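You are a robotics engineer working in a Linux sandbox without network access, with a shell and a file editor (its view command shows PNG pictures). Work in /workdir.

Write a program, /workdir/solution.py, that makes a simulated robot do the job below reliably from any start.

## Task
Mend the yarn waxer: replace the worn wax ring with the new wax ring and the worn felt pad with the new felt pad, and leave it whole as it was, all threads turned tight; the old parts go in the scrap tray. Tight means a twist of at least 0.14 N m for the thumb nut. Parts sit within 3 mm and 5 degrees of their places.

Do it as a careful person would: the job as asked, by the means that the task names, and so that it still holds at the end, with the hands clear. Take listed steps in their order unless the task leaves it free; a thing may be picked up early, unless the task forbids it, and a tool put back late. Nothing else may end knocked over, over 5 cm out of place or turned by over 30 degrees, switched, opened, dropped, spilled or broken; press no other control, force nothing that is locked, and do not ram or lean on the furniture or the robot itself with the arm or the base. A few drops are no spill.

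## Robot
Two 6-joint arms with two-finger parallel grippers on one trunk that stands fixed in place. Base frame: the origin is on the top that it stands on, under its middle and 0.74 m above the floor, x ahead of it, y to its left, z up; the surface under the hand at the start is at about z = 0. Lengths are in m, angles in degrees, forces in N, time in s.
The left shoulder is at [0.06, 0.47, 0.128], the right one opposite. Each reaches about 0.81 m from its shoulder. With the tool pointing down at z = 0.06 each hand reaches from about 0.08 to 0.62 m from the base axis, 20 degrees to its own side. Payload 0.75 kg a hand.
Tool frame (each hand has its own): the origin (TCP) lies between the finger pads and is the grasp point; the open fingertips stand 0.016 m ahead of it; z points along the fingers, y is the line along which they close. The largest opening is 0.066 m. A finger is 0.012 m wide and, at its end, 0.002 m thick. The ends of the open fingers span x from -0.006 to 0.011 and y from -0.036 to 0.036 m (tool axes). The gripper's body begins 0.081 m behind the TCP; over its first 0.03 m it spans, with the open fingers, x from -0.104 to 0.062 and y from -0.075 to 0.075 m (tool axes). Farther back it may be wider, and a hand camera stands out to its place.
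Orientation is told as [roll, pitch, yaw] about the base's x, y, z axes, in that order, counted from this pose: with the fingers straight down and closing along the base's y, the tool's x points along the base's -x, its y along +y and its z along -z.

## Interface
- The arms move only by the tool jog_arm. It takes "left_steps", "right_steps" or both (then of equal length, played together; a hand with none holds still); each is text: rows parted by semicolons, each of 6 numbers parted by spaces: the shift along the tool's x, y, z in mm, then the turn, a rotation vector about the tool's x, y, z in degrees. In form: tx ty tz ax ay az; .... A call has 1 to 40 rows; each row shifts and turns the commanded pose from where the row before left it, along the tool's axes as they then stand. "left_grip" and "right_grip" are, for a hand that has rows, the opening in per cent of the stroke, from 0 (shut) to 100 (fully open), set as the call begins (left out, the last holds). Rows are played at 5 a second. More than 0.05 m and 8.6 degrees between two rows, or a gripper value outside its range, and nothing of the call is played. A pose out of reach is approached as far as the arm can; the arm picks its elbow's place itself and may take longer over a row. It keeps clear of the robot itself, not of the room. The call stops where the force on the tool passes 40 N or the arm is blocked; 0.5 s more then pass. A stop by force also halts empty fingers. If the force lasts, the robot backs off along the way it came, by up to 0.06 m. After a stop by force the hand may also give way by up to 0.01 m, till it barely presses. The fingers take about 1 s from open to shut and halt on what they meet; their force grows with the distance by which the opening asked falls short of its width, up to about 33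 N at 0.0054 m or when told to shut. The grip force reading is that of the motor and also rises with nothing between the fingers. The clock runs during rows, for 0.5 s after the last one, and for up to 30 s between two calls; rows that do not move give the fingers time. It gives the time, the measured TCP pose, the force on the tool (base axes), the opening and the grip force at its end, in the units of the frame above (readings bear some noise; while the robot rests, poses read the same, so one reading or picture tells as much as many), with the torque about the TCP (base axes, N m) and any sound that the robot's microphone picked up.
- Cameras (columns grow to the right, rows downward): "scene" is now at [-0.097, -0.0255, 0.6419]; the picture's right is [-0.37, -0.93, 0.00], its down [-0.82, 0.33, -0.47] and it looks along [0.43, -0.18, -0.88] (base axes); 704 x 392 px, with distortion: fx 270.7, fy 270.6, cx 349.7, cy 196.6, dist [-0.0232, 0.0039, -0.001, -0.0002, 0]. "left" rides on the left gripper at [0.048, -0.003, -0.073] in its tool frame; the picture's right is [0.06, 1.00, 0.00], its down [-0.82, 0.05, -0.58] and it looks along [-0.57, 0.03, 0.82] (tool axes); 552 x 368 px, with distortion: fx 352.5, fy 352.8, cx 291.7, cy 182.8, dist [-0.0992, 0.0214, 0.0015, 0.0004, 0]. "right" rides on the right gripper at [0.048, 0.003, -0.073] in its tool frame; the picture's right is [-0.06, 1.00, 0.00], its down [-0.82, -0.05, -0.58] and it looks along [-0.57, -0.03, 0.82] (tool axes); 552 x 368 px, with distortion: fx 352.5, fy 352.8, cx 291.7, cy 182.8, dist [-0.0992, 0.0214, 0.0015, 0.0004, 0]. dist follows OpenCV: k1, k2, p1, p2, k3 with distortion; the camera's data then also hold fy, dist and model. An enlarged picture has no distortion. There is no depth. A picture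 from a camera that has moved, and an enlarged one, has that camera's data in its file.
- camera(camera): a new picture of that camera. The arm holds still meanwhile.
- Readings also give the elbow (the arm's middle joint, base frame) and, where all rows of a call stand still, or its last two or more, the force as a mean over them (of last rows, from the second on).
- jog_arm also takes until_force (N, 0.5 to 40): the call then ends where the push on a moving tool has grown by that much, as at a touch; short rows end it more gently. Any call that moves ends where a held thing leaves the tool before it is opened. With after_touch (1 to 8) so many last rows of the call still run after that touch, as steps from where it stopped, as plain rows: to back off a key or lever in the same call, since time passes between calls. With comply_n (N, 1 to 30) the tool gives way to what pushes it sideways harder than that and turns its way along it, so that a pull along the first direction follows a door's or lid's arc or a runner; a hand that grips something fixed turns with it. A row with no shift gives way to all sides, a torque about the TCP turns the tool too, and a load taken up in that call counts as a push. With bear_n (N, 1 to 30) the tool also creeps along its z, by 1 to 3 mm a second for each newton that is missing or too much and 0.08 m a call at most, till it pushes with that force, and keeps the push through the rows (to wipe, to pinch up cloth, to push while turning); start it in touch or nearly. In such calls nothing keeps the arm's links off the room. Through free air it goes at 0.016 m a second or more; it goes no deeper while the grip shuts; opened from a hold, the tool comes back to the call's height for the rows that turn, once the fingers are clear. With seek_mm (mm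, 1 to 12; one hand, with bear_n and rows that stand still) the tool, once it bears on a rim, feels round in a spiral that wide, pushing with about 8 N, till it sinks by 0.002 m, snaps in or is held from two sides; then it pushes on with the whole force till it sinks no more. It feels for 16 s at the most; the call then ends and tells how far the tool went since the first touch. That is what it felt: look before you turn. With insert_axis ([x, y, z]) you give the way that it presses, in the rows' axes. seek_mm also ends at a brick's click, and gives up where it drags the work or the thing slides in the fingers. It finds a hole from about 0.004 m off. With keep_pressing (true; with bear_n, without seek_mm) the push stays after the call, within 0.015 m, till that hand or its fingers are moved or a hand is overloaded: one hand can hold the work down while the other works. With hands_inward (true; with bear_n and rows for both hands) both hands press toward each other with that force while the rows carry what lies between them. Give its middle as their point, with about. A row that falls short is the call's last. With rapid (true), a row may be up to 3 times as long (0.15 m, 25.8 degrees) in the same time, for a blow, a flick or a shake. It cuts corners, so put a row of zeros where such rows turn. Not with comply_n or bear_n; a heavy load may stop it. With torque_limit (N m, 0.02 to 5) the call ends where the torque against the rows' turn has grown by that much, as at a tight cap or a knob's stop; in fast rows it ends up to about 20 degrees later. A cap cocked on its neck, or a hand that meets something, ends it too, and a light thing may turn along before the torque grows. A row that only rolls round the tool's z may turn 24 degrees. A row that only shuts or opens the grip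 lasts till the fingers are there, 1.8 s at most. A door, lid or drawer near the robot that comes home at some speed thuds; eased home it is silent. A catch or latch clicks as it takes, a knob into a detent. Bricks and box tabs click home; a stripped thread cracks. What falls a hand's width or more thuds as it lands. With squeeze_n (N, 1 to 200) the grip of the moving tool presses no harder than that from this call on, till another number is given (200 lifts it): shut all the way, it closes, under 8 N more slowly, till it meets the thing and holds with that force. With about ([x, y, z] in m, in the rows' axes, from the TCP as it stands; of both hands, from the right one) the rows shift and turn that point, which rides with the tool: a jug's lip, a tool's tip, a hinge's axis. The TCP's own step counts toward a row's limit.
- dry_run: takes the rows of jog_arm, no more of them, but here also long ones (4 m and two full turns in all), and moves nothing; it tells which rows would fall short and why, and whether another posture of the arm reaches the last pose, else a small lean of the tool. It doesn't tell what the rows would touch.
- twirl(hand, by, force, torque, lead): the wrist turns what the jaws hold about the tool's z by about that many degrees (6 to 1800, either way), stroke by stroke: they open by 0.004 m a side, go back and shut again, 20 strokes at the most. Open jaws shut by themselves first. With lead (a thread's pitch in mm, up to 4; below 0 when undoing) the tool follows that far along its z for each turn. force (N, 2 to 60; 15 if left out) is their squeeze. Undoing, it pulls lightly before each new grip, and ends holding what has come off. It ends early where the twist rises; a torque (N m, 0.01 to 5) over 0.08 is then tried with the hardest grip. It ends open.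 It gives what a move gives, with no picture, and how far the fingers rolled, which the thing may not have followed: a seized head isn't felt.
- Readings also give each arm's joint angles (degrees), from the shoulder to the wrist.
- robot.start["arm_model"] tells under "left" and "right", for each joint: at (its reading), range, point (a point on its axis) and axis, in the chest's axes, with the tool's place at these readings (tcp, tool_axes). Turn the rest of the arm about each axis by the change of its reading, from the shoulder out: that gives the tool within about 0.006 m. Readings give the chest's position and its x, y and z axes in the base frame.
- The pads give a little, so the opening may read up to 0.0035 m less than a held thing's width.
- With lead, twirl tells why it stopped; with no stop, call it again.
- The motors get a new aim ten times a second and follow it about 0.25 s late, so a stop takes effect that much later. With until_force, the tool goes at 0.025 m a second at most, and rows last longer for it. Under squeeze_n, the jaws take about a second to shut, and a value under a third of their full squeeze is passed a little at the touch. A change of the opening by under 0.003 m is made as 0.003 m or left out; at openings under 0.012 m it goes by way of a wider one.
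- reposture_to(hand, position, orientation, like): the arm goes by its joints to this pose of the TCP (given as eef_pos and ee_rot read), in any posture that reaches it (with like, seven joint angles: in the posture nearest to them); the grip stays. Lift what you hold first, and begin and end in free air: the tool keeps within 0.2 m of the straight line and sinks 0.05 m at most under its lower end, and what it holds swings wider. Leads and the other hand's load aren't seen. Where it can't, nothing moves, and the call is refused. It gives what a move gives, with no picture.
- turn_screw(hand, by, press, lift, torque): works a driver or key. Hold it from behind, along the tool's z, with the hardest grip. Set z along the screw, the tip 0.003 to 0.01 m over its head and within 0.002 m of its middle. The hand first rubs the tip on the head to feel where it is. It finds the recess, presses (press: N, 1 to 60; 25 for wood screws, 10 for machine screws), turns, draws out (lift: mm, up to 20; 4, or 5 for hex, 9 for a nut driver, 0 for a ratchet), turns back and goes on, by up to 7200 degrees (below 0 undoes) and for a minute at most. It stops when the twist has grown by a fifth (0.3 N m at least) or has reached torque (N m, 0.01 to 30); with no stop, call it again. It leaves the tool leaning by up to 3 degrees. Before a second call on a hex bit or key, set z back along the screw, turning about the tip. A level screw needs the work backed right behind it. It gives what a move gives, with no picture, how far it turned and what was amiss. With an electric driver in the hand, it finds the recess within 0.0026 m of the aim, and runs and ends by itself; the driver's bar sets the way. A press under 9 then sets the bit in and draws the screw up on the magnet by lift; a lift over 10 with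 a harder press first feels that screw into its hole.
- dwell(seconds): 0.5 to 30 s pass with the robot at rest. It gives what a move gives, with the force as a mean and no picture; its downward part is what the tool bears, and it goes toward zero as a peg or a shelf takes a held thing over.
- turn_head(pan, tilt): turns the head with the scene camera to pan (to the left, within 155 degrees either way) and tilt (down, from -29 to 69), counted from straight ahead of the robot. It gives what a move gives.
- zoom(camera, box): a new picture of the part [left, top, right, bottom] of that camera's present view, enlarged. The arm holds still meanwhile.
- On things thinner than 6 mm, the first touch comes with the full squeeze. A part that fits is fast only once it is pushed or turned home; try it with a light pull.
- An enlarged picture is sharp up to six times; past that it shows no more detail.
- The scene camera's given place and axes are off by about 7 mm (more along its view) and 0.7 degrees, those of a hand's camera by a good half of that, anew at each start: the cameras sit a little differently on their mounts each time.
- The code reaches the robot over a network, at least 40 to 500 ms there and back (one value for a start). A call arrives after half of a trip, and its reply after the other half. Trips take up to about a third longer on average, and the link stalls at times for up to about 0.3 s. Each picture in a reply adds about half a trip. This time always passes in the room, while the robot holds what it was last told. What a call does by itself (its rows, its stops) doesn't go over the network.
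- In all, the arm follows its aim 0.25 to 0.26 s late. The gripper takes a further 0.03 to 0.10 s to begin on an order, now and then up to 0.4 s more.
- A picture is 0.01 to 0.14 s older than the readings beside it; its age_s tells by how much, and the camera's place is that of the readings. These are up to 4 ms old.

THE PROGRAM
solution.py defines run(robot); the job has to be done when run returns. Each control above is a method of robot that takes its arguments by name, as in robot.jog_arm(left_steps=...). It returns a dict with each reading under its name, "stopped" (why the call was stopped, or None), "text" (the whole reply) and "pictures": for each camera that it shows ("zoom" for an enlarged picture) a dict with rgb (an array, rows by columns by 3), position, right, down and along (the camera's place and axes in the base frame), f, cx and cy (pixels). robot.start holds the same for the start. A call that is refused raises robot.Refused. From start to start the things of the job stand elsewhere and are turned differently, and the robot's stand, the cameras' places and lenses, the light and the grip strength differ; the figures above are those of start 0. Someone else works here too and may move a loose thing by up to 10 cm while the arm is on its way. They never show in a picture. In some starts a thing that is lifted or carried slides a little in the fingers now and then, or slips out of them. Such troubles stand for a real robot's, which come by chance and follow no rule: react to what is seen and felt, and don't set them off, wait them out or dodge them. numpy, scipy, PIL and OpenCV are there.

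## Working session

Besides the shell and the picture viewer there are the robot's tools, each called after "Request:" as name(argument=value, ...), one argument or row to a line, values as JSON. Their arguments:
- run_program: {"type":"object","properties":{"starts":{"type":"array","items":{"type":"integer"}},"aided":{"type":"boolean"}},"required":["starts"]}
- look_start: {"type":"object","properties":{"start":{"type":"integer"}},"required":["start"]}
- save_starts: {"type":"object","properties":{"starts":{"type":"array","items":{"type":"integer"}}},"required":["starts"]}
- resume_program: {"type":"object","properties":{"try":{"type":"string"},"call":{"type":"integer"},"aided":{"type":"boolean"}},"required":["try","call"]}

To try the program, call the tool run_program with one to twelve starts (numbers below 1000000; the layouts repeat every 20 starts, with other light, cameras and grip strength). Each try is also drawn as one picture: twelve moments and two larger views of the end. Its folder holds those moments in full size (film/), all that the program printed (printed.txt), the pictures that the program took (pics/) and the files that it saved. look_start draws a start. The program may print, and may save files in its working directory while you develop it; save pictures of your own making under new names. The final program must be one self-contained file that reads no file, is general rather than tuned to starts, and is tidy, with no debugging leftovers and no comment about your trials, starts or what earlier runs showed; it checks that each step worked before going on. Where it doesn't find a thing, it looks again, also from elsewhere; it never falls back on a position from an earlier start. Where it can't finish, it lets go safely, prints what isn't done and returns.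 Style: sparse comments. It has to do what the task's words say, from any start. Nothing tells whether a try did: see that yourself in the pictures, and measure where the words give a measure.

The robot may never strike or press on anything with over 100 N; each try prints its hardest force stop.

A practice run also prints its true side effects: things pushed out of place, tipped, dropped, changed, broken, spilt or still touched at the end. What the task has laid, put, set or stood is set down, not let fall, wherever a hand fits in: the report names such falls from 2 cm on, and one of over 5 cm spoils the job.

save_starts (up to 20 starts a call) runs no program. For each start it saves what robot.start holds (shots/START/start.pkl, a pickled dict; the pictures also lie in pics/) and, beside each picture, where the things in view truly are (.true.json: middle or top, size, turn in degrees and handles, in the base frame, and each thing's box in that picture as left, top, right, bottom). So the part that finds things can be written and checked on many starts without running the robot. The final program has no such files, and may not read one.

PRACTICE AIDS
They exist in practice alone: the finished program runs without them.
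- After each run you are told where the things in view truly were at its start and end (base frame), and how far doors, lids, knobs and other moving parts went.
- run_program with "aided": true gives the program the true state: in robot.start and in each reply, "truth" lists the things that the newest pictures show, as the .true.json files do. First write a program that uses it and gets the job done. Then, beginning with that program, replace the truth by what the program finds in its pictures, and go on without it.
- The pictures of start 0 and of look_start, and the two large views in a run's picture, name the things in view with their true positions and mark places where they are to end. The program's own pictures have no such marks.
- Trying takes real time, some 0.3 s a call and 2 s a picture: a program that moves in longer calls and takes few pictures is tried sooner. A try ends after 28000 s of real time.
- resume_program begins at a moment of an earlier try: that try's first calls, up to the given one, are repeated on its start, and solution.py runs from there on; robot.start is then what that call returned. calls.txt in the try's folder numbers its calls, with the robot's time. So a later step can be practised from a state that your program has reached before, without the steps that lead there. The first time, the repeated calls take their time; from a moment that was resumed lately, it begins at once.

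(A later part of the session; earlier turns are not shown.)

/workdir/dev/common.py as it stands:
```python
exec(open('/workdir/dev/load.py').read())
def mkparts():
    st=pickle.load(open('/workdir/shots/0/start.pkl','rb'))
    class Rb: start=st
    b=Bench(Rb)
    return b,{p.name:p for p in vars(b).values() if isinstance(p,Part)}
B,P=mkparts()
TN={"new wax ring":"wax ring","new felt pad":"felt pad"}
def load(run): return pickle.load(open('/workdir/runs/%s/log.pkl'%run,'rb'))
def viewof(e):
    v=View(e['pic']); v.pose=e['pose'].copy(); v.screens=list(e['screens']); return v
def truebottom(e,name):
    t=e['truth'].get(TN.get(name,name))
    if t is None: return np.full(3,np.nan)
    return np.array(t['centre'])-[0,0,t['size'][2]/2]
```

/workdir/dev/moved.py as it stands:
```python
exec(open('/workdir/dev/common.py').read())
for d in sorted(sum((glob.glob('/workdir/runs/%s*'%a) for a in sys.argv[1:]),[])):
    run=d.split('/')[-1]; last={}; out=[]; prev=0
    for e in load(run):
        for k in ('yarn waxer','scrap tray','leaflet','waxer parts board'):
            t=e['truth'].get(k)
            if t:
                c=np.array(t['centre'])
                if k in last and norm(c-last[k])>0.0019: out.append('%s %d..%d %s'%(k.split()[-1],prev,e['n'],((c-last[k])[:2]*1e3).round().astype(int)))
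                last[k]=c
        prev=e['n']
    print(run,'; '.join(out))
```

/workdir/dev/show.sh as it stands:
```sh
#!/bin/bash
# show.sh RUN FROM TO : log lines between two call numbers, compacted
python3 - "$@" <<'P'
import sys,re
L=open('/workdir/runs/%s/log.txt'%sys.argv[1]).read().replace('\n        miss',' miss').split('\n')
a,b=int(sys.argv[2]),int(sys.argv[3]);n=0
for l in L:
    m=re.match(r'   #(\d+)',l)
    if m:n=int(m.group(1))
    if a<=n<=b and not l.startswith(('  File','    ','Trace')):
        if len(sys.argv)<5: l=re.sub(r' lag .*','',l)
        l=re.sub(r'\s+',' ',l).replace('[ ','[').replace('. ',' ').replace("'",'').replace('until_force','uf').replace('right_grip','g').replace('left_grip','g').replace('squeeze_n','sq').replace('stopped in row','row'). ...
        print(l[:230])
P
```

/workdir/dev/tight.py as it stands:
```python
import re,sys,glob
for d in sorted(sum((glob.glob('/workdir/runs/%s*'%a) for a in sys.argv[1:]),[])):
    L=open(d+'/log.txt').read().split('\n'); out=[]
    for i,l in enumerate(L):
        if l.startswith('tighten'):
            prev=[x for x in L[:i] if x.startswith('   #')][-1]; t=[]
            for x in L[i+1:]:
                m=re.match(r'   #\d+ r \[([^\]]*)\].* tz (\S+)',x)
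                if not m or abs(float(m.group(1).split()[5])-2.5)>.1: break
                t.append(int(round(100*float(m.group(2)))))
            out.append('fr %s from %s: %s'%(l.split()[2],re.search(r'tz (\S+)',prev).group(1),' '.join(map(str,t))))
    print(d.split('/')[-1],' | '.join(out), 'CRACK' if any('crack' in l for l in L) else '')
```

Request:
run_program(
  starts=[48,50,51,52,54,56,57,58,59,60,61,153],
  aided=true,
)

```text
start 48: the program ran to its end; ended at 965 s after 579 calls; force stops 0; side effects: none; picture: runs/047_start48/film.png
truly, at the start (base frame, m): yarn waxer middle [0.235, -0.049, 0.054], turned -72.0 degrees; porcelain disc middle [0.235, -0.049, 0.039], turned -72.0 degrees; wax ring middle [0.322, 0.202, 0.02], turned 91.0 degrees; porcelain disc middle [0.235, -0.049, 0.064], turned -72.0 degrees; felt pad middle [0.376, 0.202, 0.017], turned -30.0 degrees; brass weight middle [0.235, -0.049, 0.086], turned -72.0 degrees; thumb nut middle [0.235, -0.049, 0.105], turned -72.0 degrees; scrap tray top [0.361, -0.349, 0.004], turned -95.0 degrees; waxer parts board middle [0.337, 0.203, 0.006], turned -91.0 degrees; scrap tray middle [0.361, -0.349, 0.011], turned -95.0 degrees; leaflet middle [0.588, -0.028, 0.133], turned -88.0 degrees
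truly, at the end (base frame, m): yarn waxer middle [0.235, -0.049, 0.054], turned -72.0 degrees; porcelain disc middle [0.235, -0.049, 0.039], turned -72.0 degrees; porcelain disc middle [0.235, -0.049, 0.064], turned -66.0 degrees; felt pad middle [0.235, -0.049, 0.073], turned -39.0 degrees; brass weight middle [0.235, -0.05, 0.086], turned -17.0 degrees; thumb nut middle [0.235, -0.049, 0.105], turned 40.0 degrees; worn wax ring middle [0.344, -0.374, 0.012], turned -91.0 degrees; worn felt pad middle [0.36, -0.327, 0.009], turned -76.0 degrees; scrap tray top [0.361, -0.349, 0.004], turned -95.0 degrees; scrap tray middle [0.361, -0.349, 0.011], turned -95.0 degrees; waxer parts board middle [0.338, 0.203, 0.006], turned -91.0 degrees
Trouble: the brass weight isn't where it was

start 50: the program ran to its end; ended at 854 s after 543 calls; force stops 0; side effects: none; picture: runs/047_start50/film.png
truly, at the start (base frame, m): yarn waxer middle [0.197, -0.051, 0.054], turned -41.0 degrees; porcelain disc middle [0.197, -0.051, 0.039], turned -41.0 degrees; wax ring middle [0.228, 0.192, 0.02], turned 177.0 degrees; porcelain disc middle [0.197, -0.051, 0.064], turned -41.0 degrees; felt pad middle [0.406, 0.189, 0.017], turned 130.0 degrees; brass weight middle [0.197, -0.051, 0.086], turned -41.0 degrees; thumb nut middle [0.197, -0.051, 0.105], turned -41.0 degrees; scrap tray top [0.346, -0.301, 0.004], turned -70.0 degrees; scrap tray middle [0.346, -0.301, 0.011], turned -70.0 degrees; waxer parts board middle [0.332, 0.267, 0.006], turned -91.0 degrees; leaflet middle [0.595, 0.088, 0.133], turned -93.0 degrees
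truly, at the end (base frame, m): yarn waxer middle [0.197, -0.052, 0.054], turned -41.0 degrees; porcelain disc middle [0.197, -0.052, 0.039], turned -41.0 degrees; porcelain disc middle [0.197, -0.052, 0.064], turned -39.0 degrees; felt pad middle [0.197, -0.051, 0.073], turned -175.0 degrees; brass weight middle [0.197, -0.052, 0.086], turned -42.0 degrees; thumb nut middle [0.197, -0.052, 0.105], turned -107.0 degrees; worn wax ring middle [0.342, -0.33, 0.012], turned -52.0 degrees; worn felt pad middle [0.336, -0.285, 0.009], turned -23.0 degrees; scrap tray top [0.346, -0.301, 0.004], turned -70.0 degrees; scrap tray middle [0.346, -0.301, 0.011], turned -70.0 degrees; waxer parts board middle [0.332, 0.267, 0.006], turned -91.0 degrees

start 51: the program ran to its end; ended at 914 s after 584 calls; force stops 0; side effects: none; picture: runs/047_start51/film.png
truly, at the start (base frame, m): yarn waxer middle [0.337, -0.121, 0.054], turned -79.0 degrees; porcelain disc middle [0.337, -0.121, 0.039], turned -79.0 degrees; wax ring middle [0.293, 0.199, 0.02], turned -111.0 degrees; porcelain disc middle [0.337, -0.121, 0.064], turned -79.0 degrees; felt pad middle [0.379, 0.242, 0.017], turned 165.0 degrees; brass weight middle [0.337, -0.121, 0.086], turned -79.0 degrees; thumb nut middle [0.337, -0.121, 0.105], turned -79.0 degrees; worn wax ring middle [0.337, -0.121, 0.052], turned -79.0 degrees; worn felt pad middle [0.337, -0.121, 0.073], turned -79.0 degrees; scrap tray top [0.309, -0.368, 0.004], turned -86.0 degrees; waxer parts board middle [0.333, 0.202, 0.006], turned -76.0 degrees; leaflet middle [0.556, -0.193, 0.133], turned -81.0 degrees; scrap tray middle [0.309, -0.368, 0.011], turned -86.0 degrees
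truly, at the end (base frame, m): yarn waxer middle [0.337, -0.121, 0.054], turned -79.0 degrees; porcelain disc middle [0.337, -0.121, 0.039], turned -79.0 degrees; wax ring middle [0.337, -0.121, 0.052], turned -149.0 degrees; porcelain disc middle [0.337, -0.121, 0.064], turned -83.0 degrees; felt pad middle [0.337, -0.121, 0.073], turned 76.0 degrees; brass weight middle [0.337, -0.121, 0.086], turned -78.0 degrees; thumb nut middle [0.337, -0.121, 0.105], turned -144.0 degrees; worn wax ring middle [0.327, -0.394, 0.012], turned -165.0 degrees; worn felt pad middle [0.299, -0.351, 0.009], turned -72.0 degrees; scrap tray top [0.309, -0.368, 0.004], turned -86.0 degrees; scrap tray middle [0.309, -0.368, 0.011], turned -86.0 degrees; waxer parts board middle [0.333, 0.202, 0.006], turned -76.0 degrees; leaflet middle [0.556, -0.193, 0.133], turned -81.0 degrees
Trouble: the new wax ring isn't where it was
Trouble: the new felt pad slipped out of the fingers

start 52: the program ran to its end; ended at 1025 s after 578 calls; force stops 0; side effects: none; picture: runs/047_start52/film.png
truly, at the start (base frame, m): yarn waxer middle [0.253, -0.028, 0.054], turned -103.0 degrees; porcelain disc middle [0.253, -0.028, 0.039], turned -103.0 degrees; wax ring middle [0.347, 0.214, 0.02], turned 107.0 degrees; porcelain disc middle [0.253, -0.028, 0.064], turned -103.0 degrees; felt pad middle [0.229, 0.268, 0.013], turned -104.0 degrees; brass weight middle [0.253, -0.028, 0.086], turned -103.0 degrees; thumb nut middle [0.253, -0.028, 0.105], turned -103.0 degrees; scrap tray top [0.303, -0.27, 0.004], turned -107.0 degrees; scrap tray middle [0.303, -0.27, 0.011], turned -107.0 degrees; waxer parts board middle [0.345, 0.255, 0.006], turned -90.0 degrees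; leaflet middle [0.585, 0.035, 0.133], turned -85.0 degrees
truly, at the end (base frame, m): yarn waxer middle [0.252, -0.029, 0.054], turned -103.0 degrees; porcelain disc middle [0.253, -0.028, 0.039], turned -103.0 degrees; porcelain disc middle [0.252, -0.029, 0.064], turned -98.0 degrees; felt pad middle [0.253, -0.029, 0.073], turned 133.0 degrees; brass weight middle [0.252, -0.029, 0.086], turned -91.0 degrees; thumb nut middle [0.252, -0.029, 0.105], turned -5.0 degrees; worn wax ring middle [0.29, -0.297, 0.012], turned -120.0 degrees; worn felt pad middle [0.31, -0.249, 0.009], turned -113.0 degrees; scrap tray top [0.304, -0.27, 0.004], turned -107.0 degrees; scrap tray middle [0.304, -0.27, 0.011], turned -107.0 degrees; waxer parts board middle [0.345, 0.255, 0.006], turned -90.0 degrees
Trouble: the porcelain disc slipped out of the fingers

start 54: the program ran to its end; ended at 880 s after 555 calls; force stops 0; side effects: none; picture: runs/047_start54/film.png
truly, at the start (base frame, m): yarn waxer middle [0.177, -0.092, 0.054], turned -60.0 degrees; porcelain disc middle [0.177, -0.092, 0.039], turned -60.0 degrees; wax ring middle [0.171, 0.152, 0.02], turned -25.0 degrees; porcelain disc middle [0.177, -0.092, 0.064], turned -60.0 degrees; felt pad middle [0.252, 0.131, 0.017], turned -95.0 degrees; brass weight middle [0.177, -0.092, 0.086], turned -60.0 degrees; thumb nut middle [0.177, -0.092, 0.105], turned -60.0 degrees; scrap tray top [0.254, -0.38, 0.004], turned -92.0 degrees; waxer parts board middle [0.23, 0.17, 0.006], turned -101.0 degrees; scrap tray middle [0.254, -0.38, 0.011], turned -92.0 degrees; leaflet middle [0.501, -0.112, 0.133], turned -88.0 degrees
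truly, at the end (base frame, m): yarn waxer middle [0.174, -0.098, 0.054], turned -61.0 degrees; porcelain disc middle [0.175, -0.098, 0.039], turned -61.0 degrees; porcelain disc middle [0.174, -0.098, 0.064], turned -62.0 degrees; felt pad middle [0.174, -0.098, 0.073], turned -86.0 degrees; brass weight middle [0.174, -0.098, 0.086], turned -40.0 degrees; thumb nut middle [0.174, -0.098, 0.105], turned -124.0 degrees; worn wax ring middle [0.233, -0.402, 0.012], turned -105.0 degrees; worn felt pad middle [0.247, -0.357, 0.009], turned -73.0 degrees; scrap tray top [0.254, -0.38, 0.004], turned -92.0 degrees; scrap tray middle [0.254, -0.38, 0.011], turned -92.0 degrees; waxer parts board middle [0.23, 0.17, 0.006], turned -101.0 degrees; leaflet middle [0.501, -0.112, 0.133], turned -88.0 degrees
Trouble: the thumb nut isn't where it was

start 56: the program ran to its end; ended at 846 s after 547 calls; force stops 0; side effects: none; picture: runs/047_start56/film.png
truly, at the start (base frame, m): yarn waxer middle [0.152, -0.166, 0.054], turned -49.0 degrees; porcelain disc middle [0.152, -0.166, 0.039], turned -49.0 degrees; wax ring middle [0.198, 0.061, 0.02], turned -143.0 degrees; porcelain disc middle [0.152, -0.166, 0.064], turned -49.0 degrees; felt pad middle [0.218, 0.138, 0.017], turned 62.0 degrees; brass weight middle [0.152, -0.166, 0.086], turned -49.0 degrees; thumb nut middle [0.152, -0.166, 0.105], turned -49.0 degrees; scrap tray top [0.274, -0.406, 0.004], turned -75.0 degrees; scrap tray middle [0.274, -0.406, 0.011], turned -75.0 degrees; leaflet middle [0.481, -0.124, 0.133], turned -92.0 degrees
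truly, at the end (base frame, m): yarn waxer middle [0.152, -0.167, 0.054], turned -49.0 degrees; porcelain disc middle [0.152, -0.167, 0.039], turned -48.0 degrees; wax ring middle [0.152, -0.167, 0.052], turned -131.0 degrees; porcelain disc middle [0.152, -0.167, 0.064], turned -50.0 degrees; felt pad middle [0.152, -0.167, 0.073], turned 36.0 degrees; brass weight middle [0.152, -0.167, 0.086], turned -42.0 degrees; thumb nut middle [0.152, -0.167, 0.105], turned 41.0 degrees; worn wax ring middle [0.265, -0.386, 0.012], turned -61.0 degrees; worn felt pad middle [0.275, -0.431, 0.009], turned -160.0 degrees; scrap tray top [0.276, -0.407, 0.004], turned -76.0 degrees; scrap tray middle [0.276, -0.407, 0.011], turned -76.0 degrees; leaflet middle [0.481, -0.124, 0.133], turned -92.0 degrees; waxer parts board middle [0.245, 0.105, 0.006], turned -90.0 degrees

start 57: the program ran to its end; ended at 827 s after 553 calls; force stops 0; side effects: none; picture: runs/047_start57/film.png
truly, at the start (base frame, m): yarn waxer middle [0.183, -0.05, 0.054], turned -112.0 degrees; porcelain disc middle [0.183, -0.05, 0.039], turned -112.0 degrees; wax ring middle [0.279, 0.25, 0.02], turned 46.0 degrees; porcelain disc middle [0.183, -0.05, 0.064], turned -112.0 degrees; felt pad middle [0.234, 0.184, 0.017], turned -154.0 degrees; brass weight middle [0.183, -0.05, 0.086], turned -112.0 degrees; thumb nut middle [0.183, -0.05, 0.105], turned -112.0 degrees; scrap tray top [0.278, -0.347, 0.004], turned -76.0 degrees; waxer parts board middle [0.297, 0.226, 0.006], turned -93.0 degrees; leaflet middle [0.546, -0.078, 0.133], turned -84.0 degrees; scrap tray middle [0.278, -0.347, 0.011], turned -76.0 degrees
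truly, at the end (base frame, m): yarn waxer middle [0.182, -0.052, 0.054], turned -112.0 degrees; porcelain disc middle [0.183, -0.052, 0.039], turned -114.0 degrees; wax ring middle [0.183, -0.052, 0.052], turned 87.0 degrees; porcelain disc middle [0.182, -0.052, 0.064], turned -122.0 degrees; felt pad middle [0.182, -0.052, 0.073], turned -44.0 degrees; brass weight middle [0.183, -0.052, 0.086], turned -128.0 degrees; thumb nut middle [0.182, -0.052, 0.105], turned 0.0 degrees; worn wax ring middle [0.272, -0.374, 0.012], turned -143.0 degrees; worn felt pad middle [0.275, -0.324, 0.009], turned -127.0 degrees; scrap tray top [0.281, -0.347, 0.004], turned -76.0 degrees; scrap tray middle [0.281, -0.347, 0.011], turned -76.0 degrees; waxer parts board middle [0.297, 0.226, 0.006], turned -93.0 degrees

start 58: the program ran to its end; ended at 900 s after 534 calls; force stops 0; side effects: none; picture: runs/047_start58/film.png
truly, at the start (base frame, m): yarn waxer middle [0.313, -0.077, 0.054], turned -69.0 degrees; porcelain disc middle [0.313, -0.077, 0.039], turned -69.0 degrees; wax ring middle [0.179, 0.185, 0.02], turned -3.0 degrees; porcelain disc middle [0.313, -0.077, 0.064], turned -69.0 degrees; felt pad middle [0.267, 0.162, 0.017], turned 24.0 degrees; brass weight middle [0.313, -0.077, 0.086], turned -69.0 degrees; thumb nut middle [0.313, -0.077, 0.105], turned -69.0 degrees; worn wax ring middle [0.313, -0.077, 0.052], turned -69.0 degrees; worn felt pad middle [0.313, -0.077, 0.073], turned -69.0 degrees; scrap tray top [0.34, -0.308, 0.004], turned -105.0 degrees; waxer parts board middle [0.28, 0.185, 0.006], turned -103.0 degrees; scrap tray middle [0.34, -0.308, 0.011], turned -105.0 degrees; leaflet middle [0.56, -0.059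, 0.133], turned -93.0 degrees
truly, at the end (base frame, m): yarn waxer middle [0.313, -0.077, 0.054], turned -69.0 degrees; porcelain disc middle [0.313, -0.077, 0.039], turned -68.0 degrees; wax ring middle [0.313, -0.077, 0.052], turned -50.0 degrees; porcelain disc middle [0.313, -0.077, 0.064], turned -70.0 degrees; felt pad middle [0.313, -0.077, 0.073], turned -9.0 degrees; brass weight middle [0.313, -0.077, 0.086], turned -55.0 degrees; thumb nut middle [0.313, -0.077, 0.105], turned 122.0 degrees; worn wax ring middle [0.331, -0.333, 0.012], turned -84.0 degrees; worn felt pad middle [0.341, -0.285, 0.009], turned -93.0 degrees; scrap tray top [0.341, -0.308, 0.004], turned -105.0 degrees; scrap tray middle [0.341, -0.308, 0.011], turned -105.0 degrees; waxer parts board middle [0.28, 0.185, 0.006], turned -103.0 degrees

start 59: the program ran to its end; ended at 811 s after 548 calls; force stops 0; side effects: none; picture: runs/047_start59/film.png
truly, at the start (base frame, m): yarn waxer middle [0.191, -0.03, 0.054], turned -108.0 degrees; porcelain disc middle [0.191, -0.03, 0.039], turned -108.0 degrees; wax ring middle [0.361, 0.245, 0.02], turned 115.0 degrees; porcelain disc middle [0.191, -0.03, 0.064], turned -108.0 degrees; felt pad middle [0.259, 0.236, 0.017], turned -105.0 degrees; brass weight middle [0.191, -0.03, 0.086], turned -108.0 degrees; thumb nut middle [0.191, -0.03, 0.105], turned -108.0 degrees; worn felt pad middle [0.191, -0.03, 0.073], turned -108.0 degrees; scrap tray top [0.334, -0.295, 0.004], turned -97.0 degrees; leaflet middle [0.541, -0.104, 0.133], turned -88.0 degrees; waxer parts board middle [0.294, 0.239, 0.006], turned -88.0 degrees; scrap tray middle [0.334, -0.295, 0.011], turned -97.0 degrees
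truly, at the end (base frame, m): yarn waxer middle [0.191, -0.031, 0.054], turned -108.0 degrees; porcelain disc middle [0.191, -0.03, 0.039], turned -108.0 degrees; porcelain disc middle [0.191, -0.031, 0.064], turned -114.0 degrees; felt pad middle [0.191, -0.031, 0.073], turned 8.0 degrees; brass weight middle [0.191, -0.031, 0.086], turned -107.0 degrees; thumb nut middle [0.191, -0.031, 0.105], turned -52.0 degrees; worn wax ring middle [0.315, -0.319, 0.012], turned -148.0 degrees; worn felt pad middle [0.336, -0.274, 0.009], turned -124.0 degrees; scrap tray top [0.335, -0.294, 0.004], turned -97.0 degrees; scrap tray middle [0.335, -0.294, 0.011], turned -97.0 degrees; waxer parts board middle [0.294, 0.239, 0.006], turned -88.0 degrees

start 60: the program ran to its end; ended at 901 s after 550 calls; force stops 0; side effects: none; picture: runs/047_start60/film.png
truly, at the start (base frame, m): yarn waxer middle [0.233, -0.053, 0.054], turned -66.0 degrees; porcelain disc middle [0.233, -0.053, 0.039], turned -66.0 degrees; wax ring middle [0.263, 0.159, 0.02], turned 143.0 degrees; porcelain disc middle [0.233, -0.053, 0.064], turned -66.0 degrees; felt pad middle [0.18, 0.205, 0.017], turned -45.0 degrees; brass weight middle [0.233, -0.053, 0.086], turned -66.0 degrees; thumb nut middle [0.233, -0.053, 0.105], turned -66.0 degrees; worn felt pad middle [0.233, -0.053, 0.073], turned -66.0 degrees; scrap tray top [0.344, -0.312, 0.004], turned -83.0 degrees; waxer parts board middle [0.288, 0.201, 0.006], turned -84.0 degrees; leaflet middle [0.552, -0.024, 0.133], turned -87.0 degrees; scrap tray middle [0.344, -0.312, 0.011], turned -83.0 degrees
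truly, at the end (base frame, m): yarn waxer middle [0.233, -0.053, 0.054], turned -66.0 degrees; porcelain disc middle [0.233, -0.053, 0.039], turned -67.0 degrees; wax ring middle [0.233, -0.054, 0.052], turned 111.0 degrees; porcelain disc middle [0.233, -0.054, 0.064], turned -69.0 degrees; felt pad middle [0.233, -0.053, 0.073], turned -53.0 degrees; brass weight middle [0.233, -0.054, 0.086], turned -66.0 degrees; thumb nut middle [0.233, -0.053, 0.105], turned -164.0 degrees; worn wax ring middle [0.354, -0.288, 0.012], turned -104.0 degrees; worn felt pad middle [0.346, -0.34, 0.009], turned -71.0 degrees; scrap tray top [0.343, -0.312, 0.004], turned -83.0 degrees; scrap tray middle [0.343, -0.312, 0.011], turned -83.0 degrees; waxer parts board middle [0.288, 0.201, 0.006], turned -84.0 degrees
Trouble: the new wax ring isn't where it was

start 61: the program ran to its end; ended at 875 s after 536 calls; force stops 0; side effects: none; picture: runs/047_start61/film.png
truly, at the start (base frame, m): yarn waxer middle [0.156, -0.09, 0.054], turned -99.0 degrees; porcelain disc middle [0.156, -0.09, 0.039], turned -99.0 degrees; wax ring middle [0.133, 0.153, 0.02], turned -90.0 degrees; porcelain disc middle [0.156, -0.09, 0.064], turned -99.0 degrees; felt pad middle [0.214, 0.185, 0.017], turned -132.0 degrees; brass weight middle [0.156, -0.09, 0.086], turned -99.0 degrees; thumb nut middle [0.156, -0.09, 0.105], turned -99.0 degrees; worn felt pad middle [0.156, -0.09, 0.073], turned -99.0 degrees; scrap tray top [0.218, -0.33, 0.004], turned -60.0 degrees; leaflet middle [0.502, -0.116, 0.133], turned -92.0 degrees; scrap tray middle [0.218, -0.33, 0.011], turned -60.0 degrees; waxer parts board middle [0.229, 0.171, 0.006], turned -101.0 degrees
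truly, at the end (base frame, m): yarn waxer middle [0.155, -0.092, 0.054], turned -99.0 degrees; porcelain disc middle [0.155, -0.091, 0.039], turned -99.0 degrees; porcelain disc middle [0.156, -0.092, 0.064], turned -96.0 degrees; felt pad middle [0.155, -0.092, 0.073], turned -129.0 degrees; brass weight middle [0.156, -0.092, 0.086], turned -96.0 degrees; thumb nut middle [0.155, -0.092, 0.105], turned -163.0 degrees; worn wax ring middle [0.238, -0.342, 0.012], turned -172.0 degrees; worn felt pad middle [0.198, -0.313, 0.009], turned -67.0 degrees; scrap tray top [0.218, -0.328, 0.004], turned -60.0 degrees; scrap tray middle [0.218, -0.328, 0.011], turned -60.0 degrees; waxer parts board middle [0.229, 0.171, 0.006], turned -101.0 degrees; leaflet middle [0.502, -0.116, 0.133], turned -92.0 degrees

start 153: the program ran to its end; ended at 919 s after 594 calls; force stops 0; side effects: none; picture: runs/047_start153/film.png
truly, at the start (base frame, m): yarn waxer middle [0.349, -0.011, 0.054], turned -97.0 degrees; porcelain disc middle [0.349, -0.011, 0.039], turned -97.0 degrees; wax ring middle [0.229, 0.171, 0.017], turned 132.0 degrees; porcelain disc middle [0.349, -0.011, 0.064], turned -97.0 degrees; felt pad middle [0.245, 0.281, 0.017], turned -46.0 degrees; brass weight middle [0.349, -0.011, 0.086], turned -97.0 degrees; thumb nut middle [0.349, -0.011, 0.105], turned -97.0 degrees; worn wax ring middle [0.349, -0.011, 0.052], turned -97.0 degrees; worn felt pad middle [0.349, -0.011, 0.073], turned -97.0 degrees; scrap tray top [0.315, -0.289, 0.004], turned -97.0 degrees; leaflet middle [0.557, -0.103, 0.133], turned -81.0 degrees; scrap tray middle [0.315, -0.289, 0.011], turned -97.0 degrees; waxer parts board middle [0.345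, 0.255, 0.006], turned -90.0 degrees
truly, at the end (base frame, m): yarn waxer middle [0.349, -0.011, 0.054], turned -97.0 degrees; porcelain disc middle [0.35, -0.011, 0.039], turned -101.0 degrees; porcelain disc middle [0.349, -0.011, 0.064], turned -105.0 degrees; felt pad middle [0.349, -0.011, 0.073], turned -100.0 degrees; brass weight middle [0.349, -0.011, 0.086], turned -145.0 degrees; thumb nut middle [0.349, -0.011, 0.105], turned -39.0 degrees; worn wax ring middle [0.316, -0.264, 0.012], turned -97.0 degrees; worn felt pad middle [0.307, -0.313, 0.009], turned -113.0 degrees; scrap tray top [0.316, -0.288, 0.004], turned -96.0 degrees; scrap tray middle [0.316, -0.288, 0.011], turned -96.0 degrees; waxer parts board middle [0.345, 0.255, 0.006], turned -90.0 degrees
Trouble: the fingers missed the thumb nut
```

```bash
cd /workdir && python3 dev/tight.py 047; grep TROUBLE runs/047*/log.txt; python3 dev/moved.py 047; ls runs | tail -15
```

```text
047_start153 fr 0.04 from -0.21: 10 22 23 30 28 
047_start48 fr 0.04 from -0.19: 12 21 26 25 33 
047_start50 fr 0.05 from -0.23: 13 20 19 22 29 28 
047_start51 fr 0.05 from -0.18: 11 20 25 26 27 29 24 24 17 21 25 34 
047_start52 fr 0.03 from -0.16: 9 26 27 27 48 
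047_start54 fr 0.03 from -0.14: 14 23 26 28 
047_start56 fr 0.03 from -0.18: 13 20 17 19 13 19 24 26 25 
047_start57 fr 0.04 from -0.16: 16 20 21 26 27 
047_start58 fr 0.03 from -0.22: 24 30 
047_start59 fr 0.04 from -0.20: 11 22 24 25 30 
047_start60 fr 0.03 from -0.22: 10 20 23 27 26 
047_start61 fr 0.04 from -0.21: 13 24 25 27 30 
runs/047_start153/log.txt:TROUBLE the fingers missed the thumb nut (after #41)
runs/047_start48/log.txt:TROUBLE the brass weight isn't where it was (after #402)
runs/047_start51/log.txt:TROUBLE the new wax ring isn't where it was (after #255)
runs/047_start51/log.txt:TROUBLE the new felt pad slipped out of the fingers (after #334)
runs/047_start52/log.txt:TROUBLE the porcelain disc slipped out of the fingers (after #299)
runs/047_start54/log.txt:TROUBLE the thumb nut isn't where it was (after #408)
runs/047_start60/log.txt:TROUBLE the new wax ring isn't where it was (after #230)
047_start153 
047_start48 
047_start50 
047_start51 
047_start52 
047_start54 waxer 20..98 [-3 -6]
047_start56 tray 215..226 [ 2 -1]
047_start57 waxer 20..102 [-1 -2]; tray 186..197 [3 0]
047_start58 
047_start59 
047_start60 
047_start61 tray 207..217 [0 3]
046_start55
046_start73
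046_start93
047_start153
047_start48
047_start50
047_start51
047_start52
047_start54
047_start56
047_start57
047_start58
047_start59
047_start60
047_start61
```

```bash
cd /workdir && dev/show.sh 047_start153 20 62 | cut -c1-220
```

```text
 #20 camera {camera: right}
 waxer[20] True share 0.97 [345.8 -8.4 0 ] tilt 0.01 -true [-3.2 2.6]
grip_nut (after #20)
 #21 r [-30.7 11 6.9 -1 2 57.9] p [329.4 -39.3 158.8] F [-4.1 -6.1 -2.5] tz 0.02 w 66.0/0.1 miss [-1.7 -0.7 0.5]
 #22 r [-8.4 32.8 7.2 -0.1 -1 57 ] {g: 69.59} p [351.1 -11 151.4] F [-5.1 -9.5 -3.9] tz 0.01 w 45.9/0.0 miss [0.4 -0.1 -0.2]
 #23 r [0.2 -1.6 1.3 -0.8 0.7 -0.2] {uf: 20} p [351.5 -11.6 139.6] F [6.1 9.2 2 ] tz -0.02 w 45.9/0.0 miss [0.8 -0.6 -3.2]
 #24 r [1.3 -0.5 7.9 -0.4 0.5 -0.4] {uf: 12} p [351.3 -11.7 128.4] F [6.3 9.6 1.8] tz -0.03 w 45.9/0.2 miss [0.6 -0.7 -3.4]
 #25 r [1.1 -0.3 11.7 -0.2 0.3 -0.3] {uf: 12} p [351 -10.7 116.3] F [7.5 11.1 2.1] tz 0.01 w 45.9/0.2 miss [0.3 0.3 -0.4]
 #26 r [-0 -0.6 5.8 0.1 -0 -0.1] {uf: 12} p [350.6 -11.7 111.3] F [6.4 10.8 1.3] tz -0.03 w 45.9/0.2 miss [-0.1 -0.6 0.5]
 #27 r [0 0 0 0 0 0.] {sq: 200, g: 0.0} p [349.8 -10.6 111.5] F [0.1 -0.7 -4.2] tz 0.03 w 28.2/32.9 
 #28 r [0 0 -0.5 0 0 -168 ] p [351.9 -14.1 112.1] F [-0.1 -1.4 -3 ] tz -0.02 w 28.2/32.4 
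grip_nut (after #28)
 #29 r [0 0 0 0 0 0.] {g: 63.54} p [351.4 -13.2 112.3] F [1.8 4.9 -1.5] tz 0.00 w 42.2/0.1 
 #30 r [0 0 0 0 0 168.5] p [351.3 -12.3 113.7] F [-1.3 -2.3 -2.7] tz -0.03 w 42.2/0.0 
 #31 r [2.3 0.4 8.2 0.6 -0.4 -0.3] p [350 -10.3 114.1] F [-3 -5.1 -1.3] tz 0.01 w 42.2/0.1 miss [-0.7 0.7 2.9]
 #32 r [-1 0.2 3 0.4 -0.3 -0.1] p [350.2 -10.6 113.6] F [-5.8 -9.6 -0.9] tz 0.01 w 42.2/0.1 miss [-0.5 0.4 2.4]
 #33 r [-0.7 0.2 2.4 0.2 -0.2 -0.1] p [350.5 -10.5 110.8] F [-5.9 -8.5 -2 ] tz 0.03 w 42.2/0.1 miss [-0.1 0.6 -0.4]
 #34 r [0 0 0 0 0 0.] {sq: 200, g: 0.0} p [350.1 -10.7 110.7] F [-2.8 -4.1 2.9] tz -0.01 w 28.6/33.1 
 #35 r [0 0 -0.5 0 0 -168 ] p [352 -14 111.1] F [-2.8 -3.7 4.3] tz -0.02 w 28.6/32.6 
grip_nut (after #35)
 #36 r [0 0 0 0 0 0.] {g: 63.54} p [352.1 -11.2 110.7] F [-2.3 -5.6 -1.8] tz 0.01 w 41.5/0.1 
 #37 r [0 0 0 0 0 168.1] p [351.5 -10.3 110.8] F [1.2 3.4 1.3] tz -0.01 w 41.5/0.0 
 #38 r [-0.2 -1.2 -1.1 -0.1 0 0.1] p [351.5 -10.4 110.6] F [1.6 4 1.2] tz 0.05 w 41.5/0.1 miss [0.9 0.7 -1.1]
 #39 r [-0.2 -1.1 -1.1 -0.1 0 0 ] p [351.4 -10.5 110.5] F [2.6 2.9 0.8] tz 0.00 w 41.5/0.0 miss [0.8 0.6 -1.2]
 #40 r [-0.2 -1.1 -1.2 -0.1 0 0 ] p [350.1 -13.1 105.6] F [5.6 8.7 1.4] tz 0.03 w 41.5/0.0 miss [-0.5 -2 -6.1]
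 #41 r [0 0 0 0 0 0.] {sq: 200, g: 0.0} p [351.2 -12.8 105 ] F [7.2 8.9 2.1] tz 0.01 w 33.0/32.9 
TROUBLE the fingers missed the thumb nut (after #41)
recover thumb nut (after #41)
 #42 r [0 0 0 0 0 0.] {g: 63.54} p [349.5 -13.5 102.2] F [1.3 1.1 -2.1] tz 0.01 w 42.2/0.0 
survey (after #42)
 #43 r [-0.4 1.8 -42 0.5 -0.2 0.3] p [350 -11.5 157 ] F [-6.3 -9 -2.6] tz 0.02 w 42.2/0.0 miss [0.5 1.8 5.4]
 #44 r [-123.4 -196.3 -24.9 -0.3 0.2 -40.7] p [325.9 -244.2 181.7] F [3.8 3.7 1.3] tz 0.00 w 42.2/0.1 miss [-1.4 -1.2 -1.8]
 #45 r [-9 -231.7 -24.1 1.2 0.6 -15.7] p [301 -475.6 212.6] F [3.5 -0.3 0.2] tz -0.02 w 42.2/0.0 miss [-0.4 0.2 3.3]
 #46 zoom {camera: scene, box: [150, 110, 561, 285]}
 #47 zoom {camera: scene, box: [289, 140, 384, 190]}
 waxer[47] True share 0.98 [345.5 -8.5 0 ] tilt 0.02 -true [-3.5 2.5]
 survey True [315 -287.5] [337.5 257.5]
look_for thumb nut (after #47)
 find[47] find_on_spindle thumb nut 4 score 1.03 at [345.3 -8.4 97.1] moved [-0.3 0.2 1.1] tilt 0 -true [-3.8 2.6 0.6]
park thumb nut (after #47)
fetch thumb nut (after #47)
unscrew (after #47)
look_at_waxer right (after #47)
 #48 r [-193.1 344.2 46.4 1.4 -0.9 -58.8] {g: 100.0} p [308.5 -69 151.6] F [-3.6 -6.3 -1.7] tz 0.02 w 66.0/0.0 miss [-5.4 1 -4.7]
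 #49 camera {camera: right}
 waxer[49] True share 0.96 [345.9 -8.5 0 ] tilt 0.02 -true [-3.1 2.5]
grip_nut (after #49)
 #50 r [-32 9.8 -0.3 -1.9 -0 58.3] p [330.8 -39.9 151.4] F [-3.6 -6.5 -2.3] tz 0.01 w 66.0/0.1 miss [0.4 -0.7 -0.3]
 #51 r [-6.7 32.9 -0.5 -0.3 -0.1 57.1] {g: 69.59} p [350.6 -10.4 151.3] F [-6.2 -8.3 -2.2] tz -0.01 w 45.9/0.1 miss [-0.4 0.8 -0.4]
 #52 r [-1.2 -1.3 1.9 -0.4 0.1 -0 ] {uf: 20} p [350.3 -11.2 148.5] F [2.7 4.2 2.5] tz 0.01 w 45.9/0.1 miss [-0.7 0 4.5]
 #53 r [-0.1 -0.1 15.6 -0.2 0.1 -0.1] {uf: 12} p [351.2 -12.6 121.5] F [7 10.9 0.9] tz -0.02 w 45.9/0.0 miss [0.3 -1.2 -11.5]
 #54 r [1.8 0.2 3.5 -0.8 0.4 -0.2] {uf: 12} p [351.5 -12.1 116.8] F [6.7 10.7 0.9] tz 0.02 w 45.9/0.2 miss [0.6 -0.7 -1.2]
 #55 r [1.3 -0.3 8.8 0.4 -0.1 -0.2] {uf: 12} p [351.8 -11.9 111.8] F [5.8 8 0.9] tz 0.03 w 45.9/0.2 miss [0.9 -0.5 -0.2]
 #56 r [0 0 0 0 0 0.] {sq: 200, g: 0.0} p [350.9 -11.7 111.9] F [2.5 3.6 0.3] tz 0.04 w 28.2/33.4 
 #57 r [0 0 -0.5 0 0 -168 ] p [351.3 -12.9 112.3] F [1 0.6 0.6] tz -0.05 w 28.2/32.8 
grip_nut (after #57)
 #58 r [0 0 0 0 0 0.] {g: 63.54} p [351.4 -12.7 112.6] F [-1.7 -2.8 -1.7] tz -0.03 w 42.2/0.0 
 #59 r [0 0 0 0 0 168.] p [351.8 -11.6 113.4] F [5 7.4 0.6] tz 0.00 w 42.2/0.1 
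 #60 r [0 0 0 0 0 0.] {sq: 200, g: 0.0} p [351.1 -12.2 113.1] F [3.3 4.1 1.4] tz 0.04 w 28.6/33.1 
 #61 r [0 0 -0.5 0 0 -168 ] p [351.1 -12.3 113.4] F [0.9 1.6 0 ] tz -0.01 w 28.6/32.7 
grip_nut (after #61)
 #62 r [0 0 0 0 0 0.] {g: 63.54} p [350.9 -12.1 113.4] F [1.9 3.9 0.4] tz -0.02 w 41.5/0.1 
```

```bash
cd /workdir && dev/show.sh 047_start54 18 102 | grep -v miss | cut -c1-200
```

```text
 #18 zoom {camera: scene, box: [249, 180, 297, 227]}
 find[18] identify new felt pad 3 score 1.00 at [248 131.7 10.5] moved [0.6 -0.6 -1.5] tilt 1 -true [-4.1 0.6 -2 ]
 find[18] identify new felt pad 66 score 1.10 at [249.5 132.4 7.9] moved [2.1 -1.4 -3.4] tilt 4 -true [-2.8 1.2 -4.6]
park thumb nut (after #18)
fetch thumb nut (after #18)
unscrew (after #18)
look_at_waxer right (after #18)
 #20 camera {camera: right}
 waxer[20] True share 0.99 [174 -92.6 0 ] tilt 0.01 -true [-3 -0.6]
grip_nut (after #20)
 #27 r [0 0 0 0 0 0.] {sq: 200, g: 0.0} p [174.2 -91.5 113.6] F [0.6 1.4 1.7] tz 0.00 w 28.3/33.1 
 #28 r [0 0 -0.5 0 0 -168 ] p [174.2 -91.6 113.8] F [1.6 3.5 7.2] tz -0.03 w 28.0/33.2 
grip_nut (after #28)
 #29 r [0 0 0 0 0 0.] {g: 63.54} p [174 -91.6 113.9] F [-0.3 0 -0.9] tz 0.05 w 42.0/0.1 
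 #30 r [0 0 0 0 0 167.5] p [173.8 -92.9 112.6] F [-1.2 -1.9 0.3] tz 0.01 w 42.0/0.0 
 #33 r [0 0 0 0 0 0.] {sq: 200, g: 0.0} p [174.4 -92.3 115 ] F [2.9 6.9 -4.3] tz 0.02 w 28.8/32.6 
 #34 r [0 0 -0.5 0 0 -168 ] p [173.9 -91.5 115.4] F [2.7 6.5 -2.9] tz -0.03 w 28.8/32.6 
grip_nut (after #34)
 #35 r [0 0 0 0 0 0.] {g: 63.54} p [173.2 -91.5 114.9] F [-1.3 -2.2 -0.4] tz 0.04 w 41.7/0.0 
 #36 r [0 0 0 0 0 167.1] p [173.6 -92.8 117.4] F [1 3.5 -2.9] tz 0.00 w 41.7/0.1 
 #39 r [0 0 0 0 0 0.] {sq: 200, g: 0.0} p [174.5 -91.8 114.7] F [-0.2 0.1 0.3] tz 0.00 w 28.0/32.4 
 #40 r [0 0 -0.5 0 0 -168 ] p [174 -91.4 115 ] F [0.2 0.3 -2.2] tz -0.02 w 28.0/32.9 
grip_nut (after #40)
 #41 r [0 0 0 0 0 0.] {g: 63.54} p [173.1 -92.8 115 ] F [-0.4 -0.7 0.6] tz 0.01 w 42.0/0.0 
 #42 r [0 0 0 0 0 167.3] p [172.2 -92.8 114.7] F [0.1 -2.6 -0.5] tz 0.02 w 42.0/0.0 
 #45 r [0 0 0 0 0 0.] {sq: 200, g: 0.0} p [174 -91.9 115 ] F [2.8 9.2 0.4] tz -0.04 w 28.8/33.3 
 #46 r [0 0 -0.5 0 0 -168 ] p [174.2 -92.1 115.4] F [3.4 7.5 0 ] tz -0.01 w 28.8/33.0 
grip_nut (after #46)
 #47 r [0 0 0 0 0 0.] {g: 63.54} p [174 -92 115.4] F [-0.1 0.6 -0.6] tz 0.03 w 41.7/0.0 
 #48 r [0 0 0 0 0 167.3] p [174 -93.6 115.7] F [1.2 3.9 -2.8] tz 0.01 w 41.7/0.1 
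 #49 r [0 0 0 0 0 0.] {sq: 200, g: 0.0} p [175 -93.1 115.9] F [2.6 6.8 -2.1] tz -0.01 w 28.0/32.7 
 #50 r [0 0 -0.5 0 0 -168 ] p [173.1 -90.7 116.1] F [2.3 8.1 0 ] tz -0.05 w 28.0/33.2 
grip_nut (after #50)
 #51 r [0 0 0 0 0 0.] {g: 63.54} p [173 -90.6 116.1] F [0.5 -0.5 -0.7] tz 0.01 w 42.0/0.3 
 #52 r [0 0 0 0 0 168.] p [173.3 -93.8 116.7] F [1.2 4.3 -0.6] tz 0.01 w 42.0/0.0 
 #53 r [0 0 0 0 0 0.] {sq: 200, g: 0.0} p [174.7 -92.1 117 ] F [3.1 9.7 -0.8] tz -0.01 w 28.8/32.8 
 #54 r [0 0 -0.5 0 0 -168 ] p [173.8 -91.5 117.1] F [2 6.4 -0.8] tz -0.03 w 28.8/32.7 
grip_nut (after #54)
 #55 r [0 0 0 0 0 0.] {g: 63.54} p [173.1 -91.6 117.2] F [-1.4 -1.8 -0.6] tz -0.01 w 41.7/0.1 
 #56 r [0 0 0 0 0 168.] p [173.8 -94.2 117.5] F [-0.4 0.8 -2.1] tz 0.01 w 41.7/0.0 
 #58 r [0 0 0 0 0 0.] {sq: 200, g: 0.0} p [174.5 -92.1 117.7] F [0.5 1.5 -1.6] tz 0.06 w 28.3/32.7 
 #59 r [0 0 -0.5 0 0 -168 ] p [174.1 -91.6 118 ] F [0.8 3.7 -4.4] tz -0.03 w 28.3/32.6 
grip_nut (after #59)
 #60 r [0 0 0 0 0 0.] {g: 63.54} p [174 -91.6 118 ] F [0 0.7 -0.6] tz -0.03 w 42.3/0.1 
 #61 r [0 0 0 0 0 167.3] p [173.3 -93.1 118.4] F [0.6 1.7 -1.5] tz 0.00 w 42.3/0.1 
 #62 r [0 0 0 0 0 0.] {sq: 200, g: 0.0} p [174.2 -92.3 118.9] F [1.8 5.1 -1.4] tz -0.05 w 28.8/32.9 
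 #63 r [0 0 -0.5 0 0 -168 ] p [174 -91.4 119.2] F [0.9 4 -5.9] tz -0.04 w 28.8/33.0 
grip_nut (after #63)
 #64 r [0 0 0 0 0 0.] {g: 63.54} p [173.8 -91.4 119.2] F [-0.7 0.1 -1 ] tz 0.04 w 42.0/0.1 
 #65 r [0 0 0 0 0 167.9] p [173.5 -92.8 119.3] F [0.9 2.8 -1 ] tz 0.01 w 42.0/0.1 
 #66 r [0 0 0 0 0 0.] {sq: 200, g: 0.0} p [174.5 -92.3 119.5] F [1.4 2.6 -0.1] tz 0.02 w 28.3/33.0 
 #67 r [0 0 -0.5 0 0 -168 ] p [173.8 -91.4 119.9] F [1.2 3.4 -9.4] tz -0.03 w 28.3/33.0 
grip_nut (after #67)
 #68 r [0 0 0 0 0 0.] {g: 63.54} p [173.8 -91.4 119.8] F [-0.3 0.5 -0.3] tz -0.01 w 42.3/0.0 
 #69 r [0 0 0 0 0 168.4] p [173.1 -92.5 120.2] F [1.5 1.6 -1.5] tz -0.02 w 42.3/0.1 
 #72 r [0 0 0 0 0 0.] {sq: 200, g: 0.0} p [174.1 -91.9 118.9] F [2.4 7.2 1 ] tz -0.04 w 28.8/33.1 
 #73 r [0 0 -0.5 0 0 -168 ] p [174.1 -91.8 119.2] F [1.7 6.8 0.2] tz -0.04 w 28.8/33.3 
grip_nut (after #73)
 #74 r [0 0 0 0 0 0.] {g: 63.54} p [174.2 -91.8 119.2] F [0.5 0.1 -0.1] tz 0.05 w 41.7/0.0 
 #75 r [0 0 0 0 0 167.3] p [173.1 -93.6 119.3] F [1.6 3.3 0 ] tz -0.03 w 41.7/0.0 
 #76 r [0 0 0 0 0 0.] {sq: 200, g: 0.0} p [175.5 -93.4 119.5] F [3.3 6.6 0.6] tz -0.01 w 28.3/33.6 
 #77 r [0 0 -0.5 0 0 -168 ] p [172.4 -90.6 119.9] F [4.1 9.8 -1.2] tz 0.02 w 28.0/32.7 
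grip_nut (after #77)
 #78 r [0 0 0 0 0 0.] {g: 63.54} p [172.1 -90.8 119.4] F [-0.3 -1.1 -0.9] tz -0.05 w 42.0/0.0 
 #79 r [0 0 0 0 0 168.5] p [172.4 -93.6 119.4] F [0.2 -0.2 -0.1] tz 0.00 w 42.0/0.0 
 #80 r [0 0 0 0 0 0.] {sq: 200, g: 0.0} p [173.3 -93.1 120.1] F [2.1 4.3 -1.3] tz -0.05 w 28.8/33.0 
 #81 r [0 0 -0.5 0 0 -168 ] p [173.5 -91.7 119.7] F [2.1 6 -1.6] tz 0.00 w 28.8/32.2 
grip_nut (after #81)
 #82 r [0 0 0 0 0 0.] {g: 63.54} p [173.1 -91.9 119.5] F [0 -1.7 -1.1] tz -0.02 w 41.7/0.1 
 #83 r [0 0 0 0 0 167.3] p [172.9 -94.1 119.9] F [0.4 3.4 0.3] tz -0.01 w 41.7/0.1 
 #84 r [0 0 0 0 0 0.] {sq: 200, g: 0.0} p [174.7 -92.4 119.8] F [3.5 8 0.5] tz -0.03 w 28.0/33.1 
 #85 r [0 0 -0.5 0 0 -168 ] p [173.5 -91.8 120.4] F [1.9 6 -1.4] tz 0.03 w 28.0/33.4 
nut_lifts (after #85)
grip_nut (after #87)
 #88 r [0 0 0 0 0 0.] {g: 63.54} p [175.5 -92.1 126.3] F [0.8 2.5 -1.9] tz 0.02 w 42.0/0.0 
 #89 r [0 0 0 0 0 168.4] p [176.2 -92.8 128.4] F [1.5 0.7 -0.2] tz 0.03 w 42.6/1.5 
 #93 r [0 0 0 0 0 0.] {sq: 200, g: 0.0} p [168.8 -93.5 121.2] F [-1.7 -2.3 -0.8] tz 0.00 w 28.3/33.0 
 #94 r [0 0 -0.5 0 0 -168 ] p [174.3 -99.5 121.8] F [1.2 -6.1 1.9] tz 0.01 w 28.3/32.8 
nut_lifts (after #94)
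slide right (after #95)
 #98 camera {camera: right}
 find[98] measure_hold thumb nut 15 score 0.92 at [173.9 -84 122.7] moved [-0.3 0.7 -1.7] tilt 2 -true [-1.5 -0.9 -0.8]
 find[98] measure_hold thumb nut 1 score 0.90 at [173.7 -83.8 122.7] moved [-0.5 0.8 -1.7] tilt 2 -true [-1.6 -0.9 -0.8]
set_down right (after #98)
 #102 camera {camera: right}
 find[102] measure_hold thumb nut 15 score 0.93 at [48.9 -184.6 35.9] moved [0.1 -0.2 -0.2] tilt 2 -true [-2.2 -0.3 -0.6]
 find[102] measure_hold thumb nut 1 score 0.93 at [48.8 -184.5 35.8] moved [0.1 -0.1 -0.3] tilt 2 -true [-2.2 -0.2 -0.7]
```

```bash
cd /workdir && sed -n '/#85 r/,/#98 camera/p' runs/047_start54/log.txt | cut -c1-220; cat dev/lifts.py; python3 dev/lifts.py 047 2>&1 | tail -30
```

```text
   #85 r [   0.     0.    -0.5    0.     0.  -168. ]  p [173.5 -91.8 120.4] F [ 1.9  6.  -1.4] tz 0.03 w 28.0/33.4  
nut_lifts (after #85)
   #86 r [ -0.4  -0.  -12.4   0.9  -0.7  -0.1] {'until_force': 20} p [171.4 -96.2 120.6] F [  0.8   4.6 -14.8] tz -0.05 w 28.0/33.3  
        miss [-2.  -4.4 -4.7] lag [-0.13, -1.95, -0.09, 0.81, -0.59] s [-1.  -1.  -1.   0.9  1. ]
   #87 r [-2.5 -4.6  1.4  1.3 -1.1  0.5] {'until_force': 30} p [171.5 -96.3 120.6] F [-0.9 -2.8 -0.5] tz -0.07 w 28.0/33.1  
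        miss [-1.9 -4.5  0.2] lag [-0.22, -1.94, 0.2, 0.85, -2.5] s [-1.  -1.  -0.2  1.  -1. ]
grip_nut  (after #87)
   #88 r [0. 0. 0. 0. 0. 0.] {'right_grip': 63.54} p [175.5 -92.1 126.3] F [ 0.8  2.5 -1.9] tz 0.02 w 42.0/0.0  
   #89 r [  0.    0.    0.    0.    0.  168.4]  p [176.2 -92.8 128.4] F [ 1.5  0.7 -0.2] tz 0.03 w 42.6/1.5  
   #90 r [ 1.7 -2.5 16.2  2.5 -1.1  0.3]  p [173.5 -90.4 119.6] F [-1.5 -2.8  0.1] tz 0.01 w 42.0/0.0  
        miss [ 0.4  2.4 -0.8] lag [0.25, 0.32, 0.06, 0.83, -0.46] s [ 1.   1.  -1.  -0.3  1. ]
   #91 r [-1.3 -2.1 -2.4  0.4 -0.2 -0.3]  p [172.6 -92.  119.1] F [ 0.6 -1.8 -0.8] tz 0.04 w 42.0/0.1  
        miss [-0.5  0.8 -1.3] lag [0.14, -0.04, 0.01, 0.83, -0.16] s [ 0.5  0.6 -1.  -0.4  1. ]
   #92 r [-1.1  0.  -3.9 -0.3  0.1 -0.1]  p [172.3 -93.3 121.3] F [-0.7 -4.7 -1.4] tz 0.03 w 42.0/0.1  
        miss [-0.8 -0.5  0.9] lag [0.02, -0.59, 0.42, 0.76, -1.0] s [-0.3 -0.2 -1.  -0.6 -0.1]
   #93 r [0. 0. 0. 0. 0. 0.] {'squeeze_n': 200, 'right_grip': 0.0} p [168.8 -93.5 121.2] F [-1.7 -2.3 -0.8] tz 0.00 w 28.3/33.0  
   #94 r [   0.     0.    -0.5    0.     0.  -168. ]  p [174.3 -99.5 121.8] F [ 1.2 -6.1  1.9] tz 0.01 w 28.3/32.8  
nut_lifts (after #94)
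   #95 r [-1.5 -1.5 -8.4  0.2 -0.2 -0. ] {'until_force': 20} p [174.3 -98.8 124.8] F [-0.7 -9.1 -4.3] tz -0.03 w 28.3/33.0  
        miss [ 0.   0.7 -2. ] lag [0.38, -0.53, -0.75, 1.1, -1.21] s [ 0.9 -1.  -1.  -1.   1. ]
slide right  (after #95)
   #96 r [-1.3 -0.  -2.2  1.4 -1.7  0.2] {'until_force': 12} p [173.8 -98.3 125. ] F [-0.5 -6.6 -1.7] tz 0.05 w 28.3/32.7  
        miss [-0.8 -3.  -5.9] lag [0.22, -1.37, 0.07, 1.57, -2.5] s [-0. -1.  1.  1. -1.]
   #97 r [ -5.   -5.9 -16.4   1.8  -1.7   0.1] {'until_force': 12} p [174.2 -86.4 143.2] F [ 1.9  1.1 -3. ] tz 0.04 w 28.3/32.8  
        miss [-0.5  8.8  6. ] lag [0.07, -1.21, 0.15, 0.83, -1.28] s [-0.9 -1.  -1.   0.4  1. ]
   #98 camera {'camera': 'right'}
import re,glob,sys
for f in sorted(glob.glob('/workdir/runs/%s*/log.txt'%sys.argv[1])):
    L=open(f).read().replace('\n        miss',' miss').split('\n')
    z=lambda l: float(re.search(r' p \[([^\]]*)\]',l).group(1).split()[2])
    out=[]
    for i,l in enumerate(L):
        if l.startswith('nut_lifts'):
            g,r,p=z(L[i-2]),z(L[i-1]),z(L[i+1])
            s='%.1f/%.1f'%(r-g,p-g)
            if L[i+2].startswith('   #'): s+='/%.1f'%(z(L[i+2])-g)
            out.append(s)
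    print(f.split('/')[-2],'  '.join(out))
047_start153 0.5/2.8/0.5  1.6/6.5
047_start48 0.5/2.3/0.4  0.0/3.0
047_start50 0.7/5.9
047_start51 0.4/5.4
047_start52 0.4/0.5/0.4  0.0/3.6
047_start54 0.6/0.8/0.8  0.6/3.6
047_start56 0.4/1.0/0.9  0.2/4.4
047_start57 0.2/0.2/0.2  0.3/8.3
047_start58 0.6/4.2
047_start59 0.3/0.5/0.5  0.5/7.7
047_start60 0.3/3.1
047_start61 0.5/7.2
```

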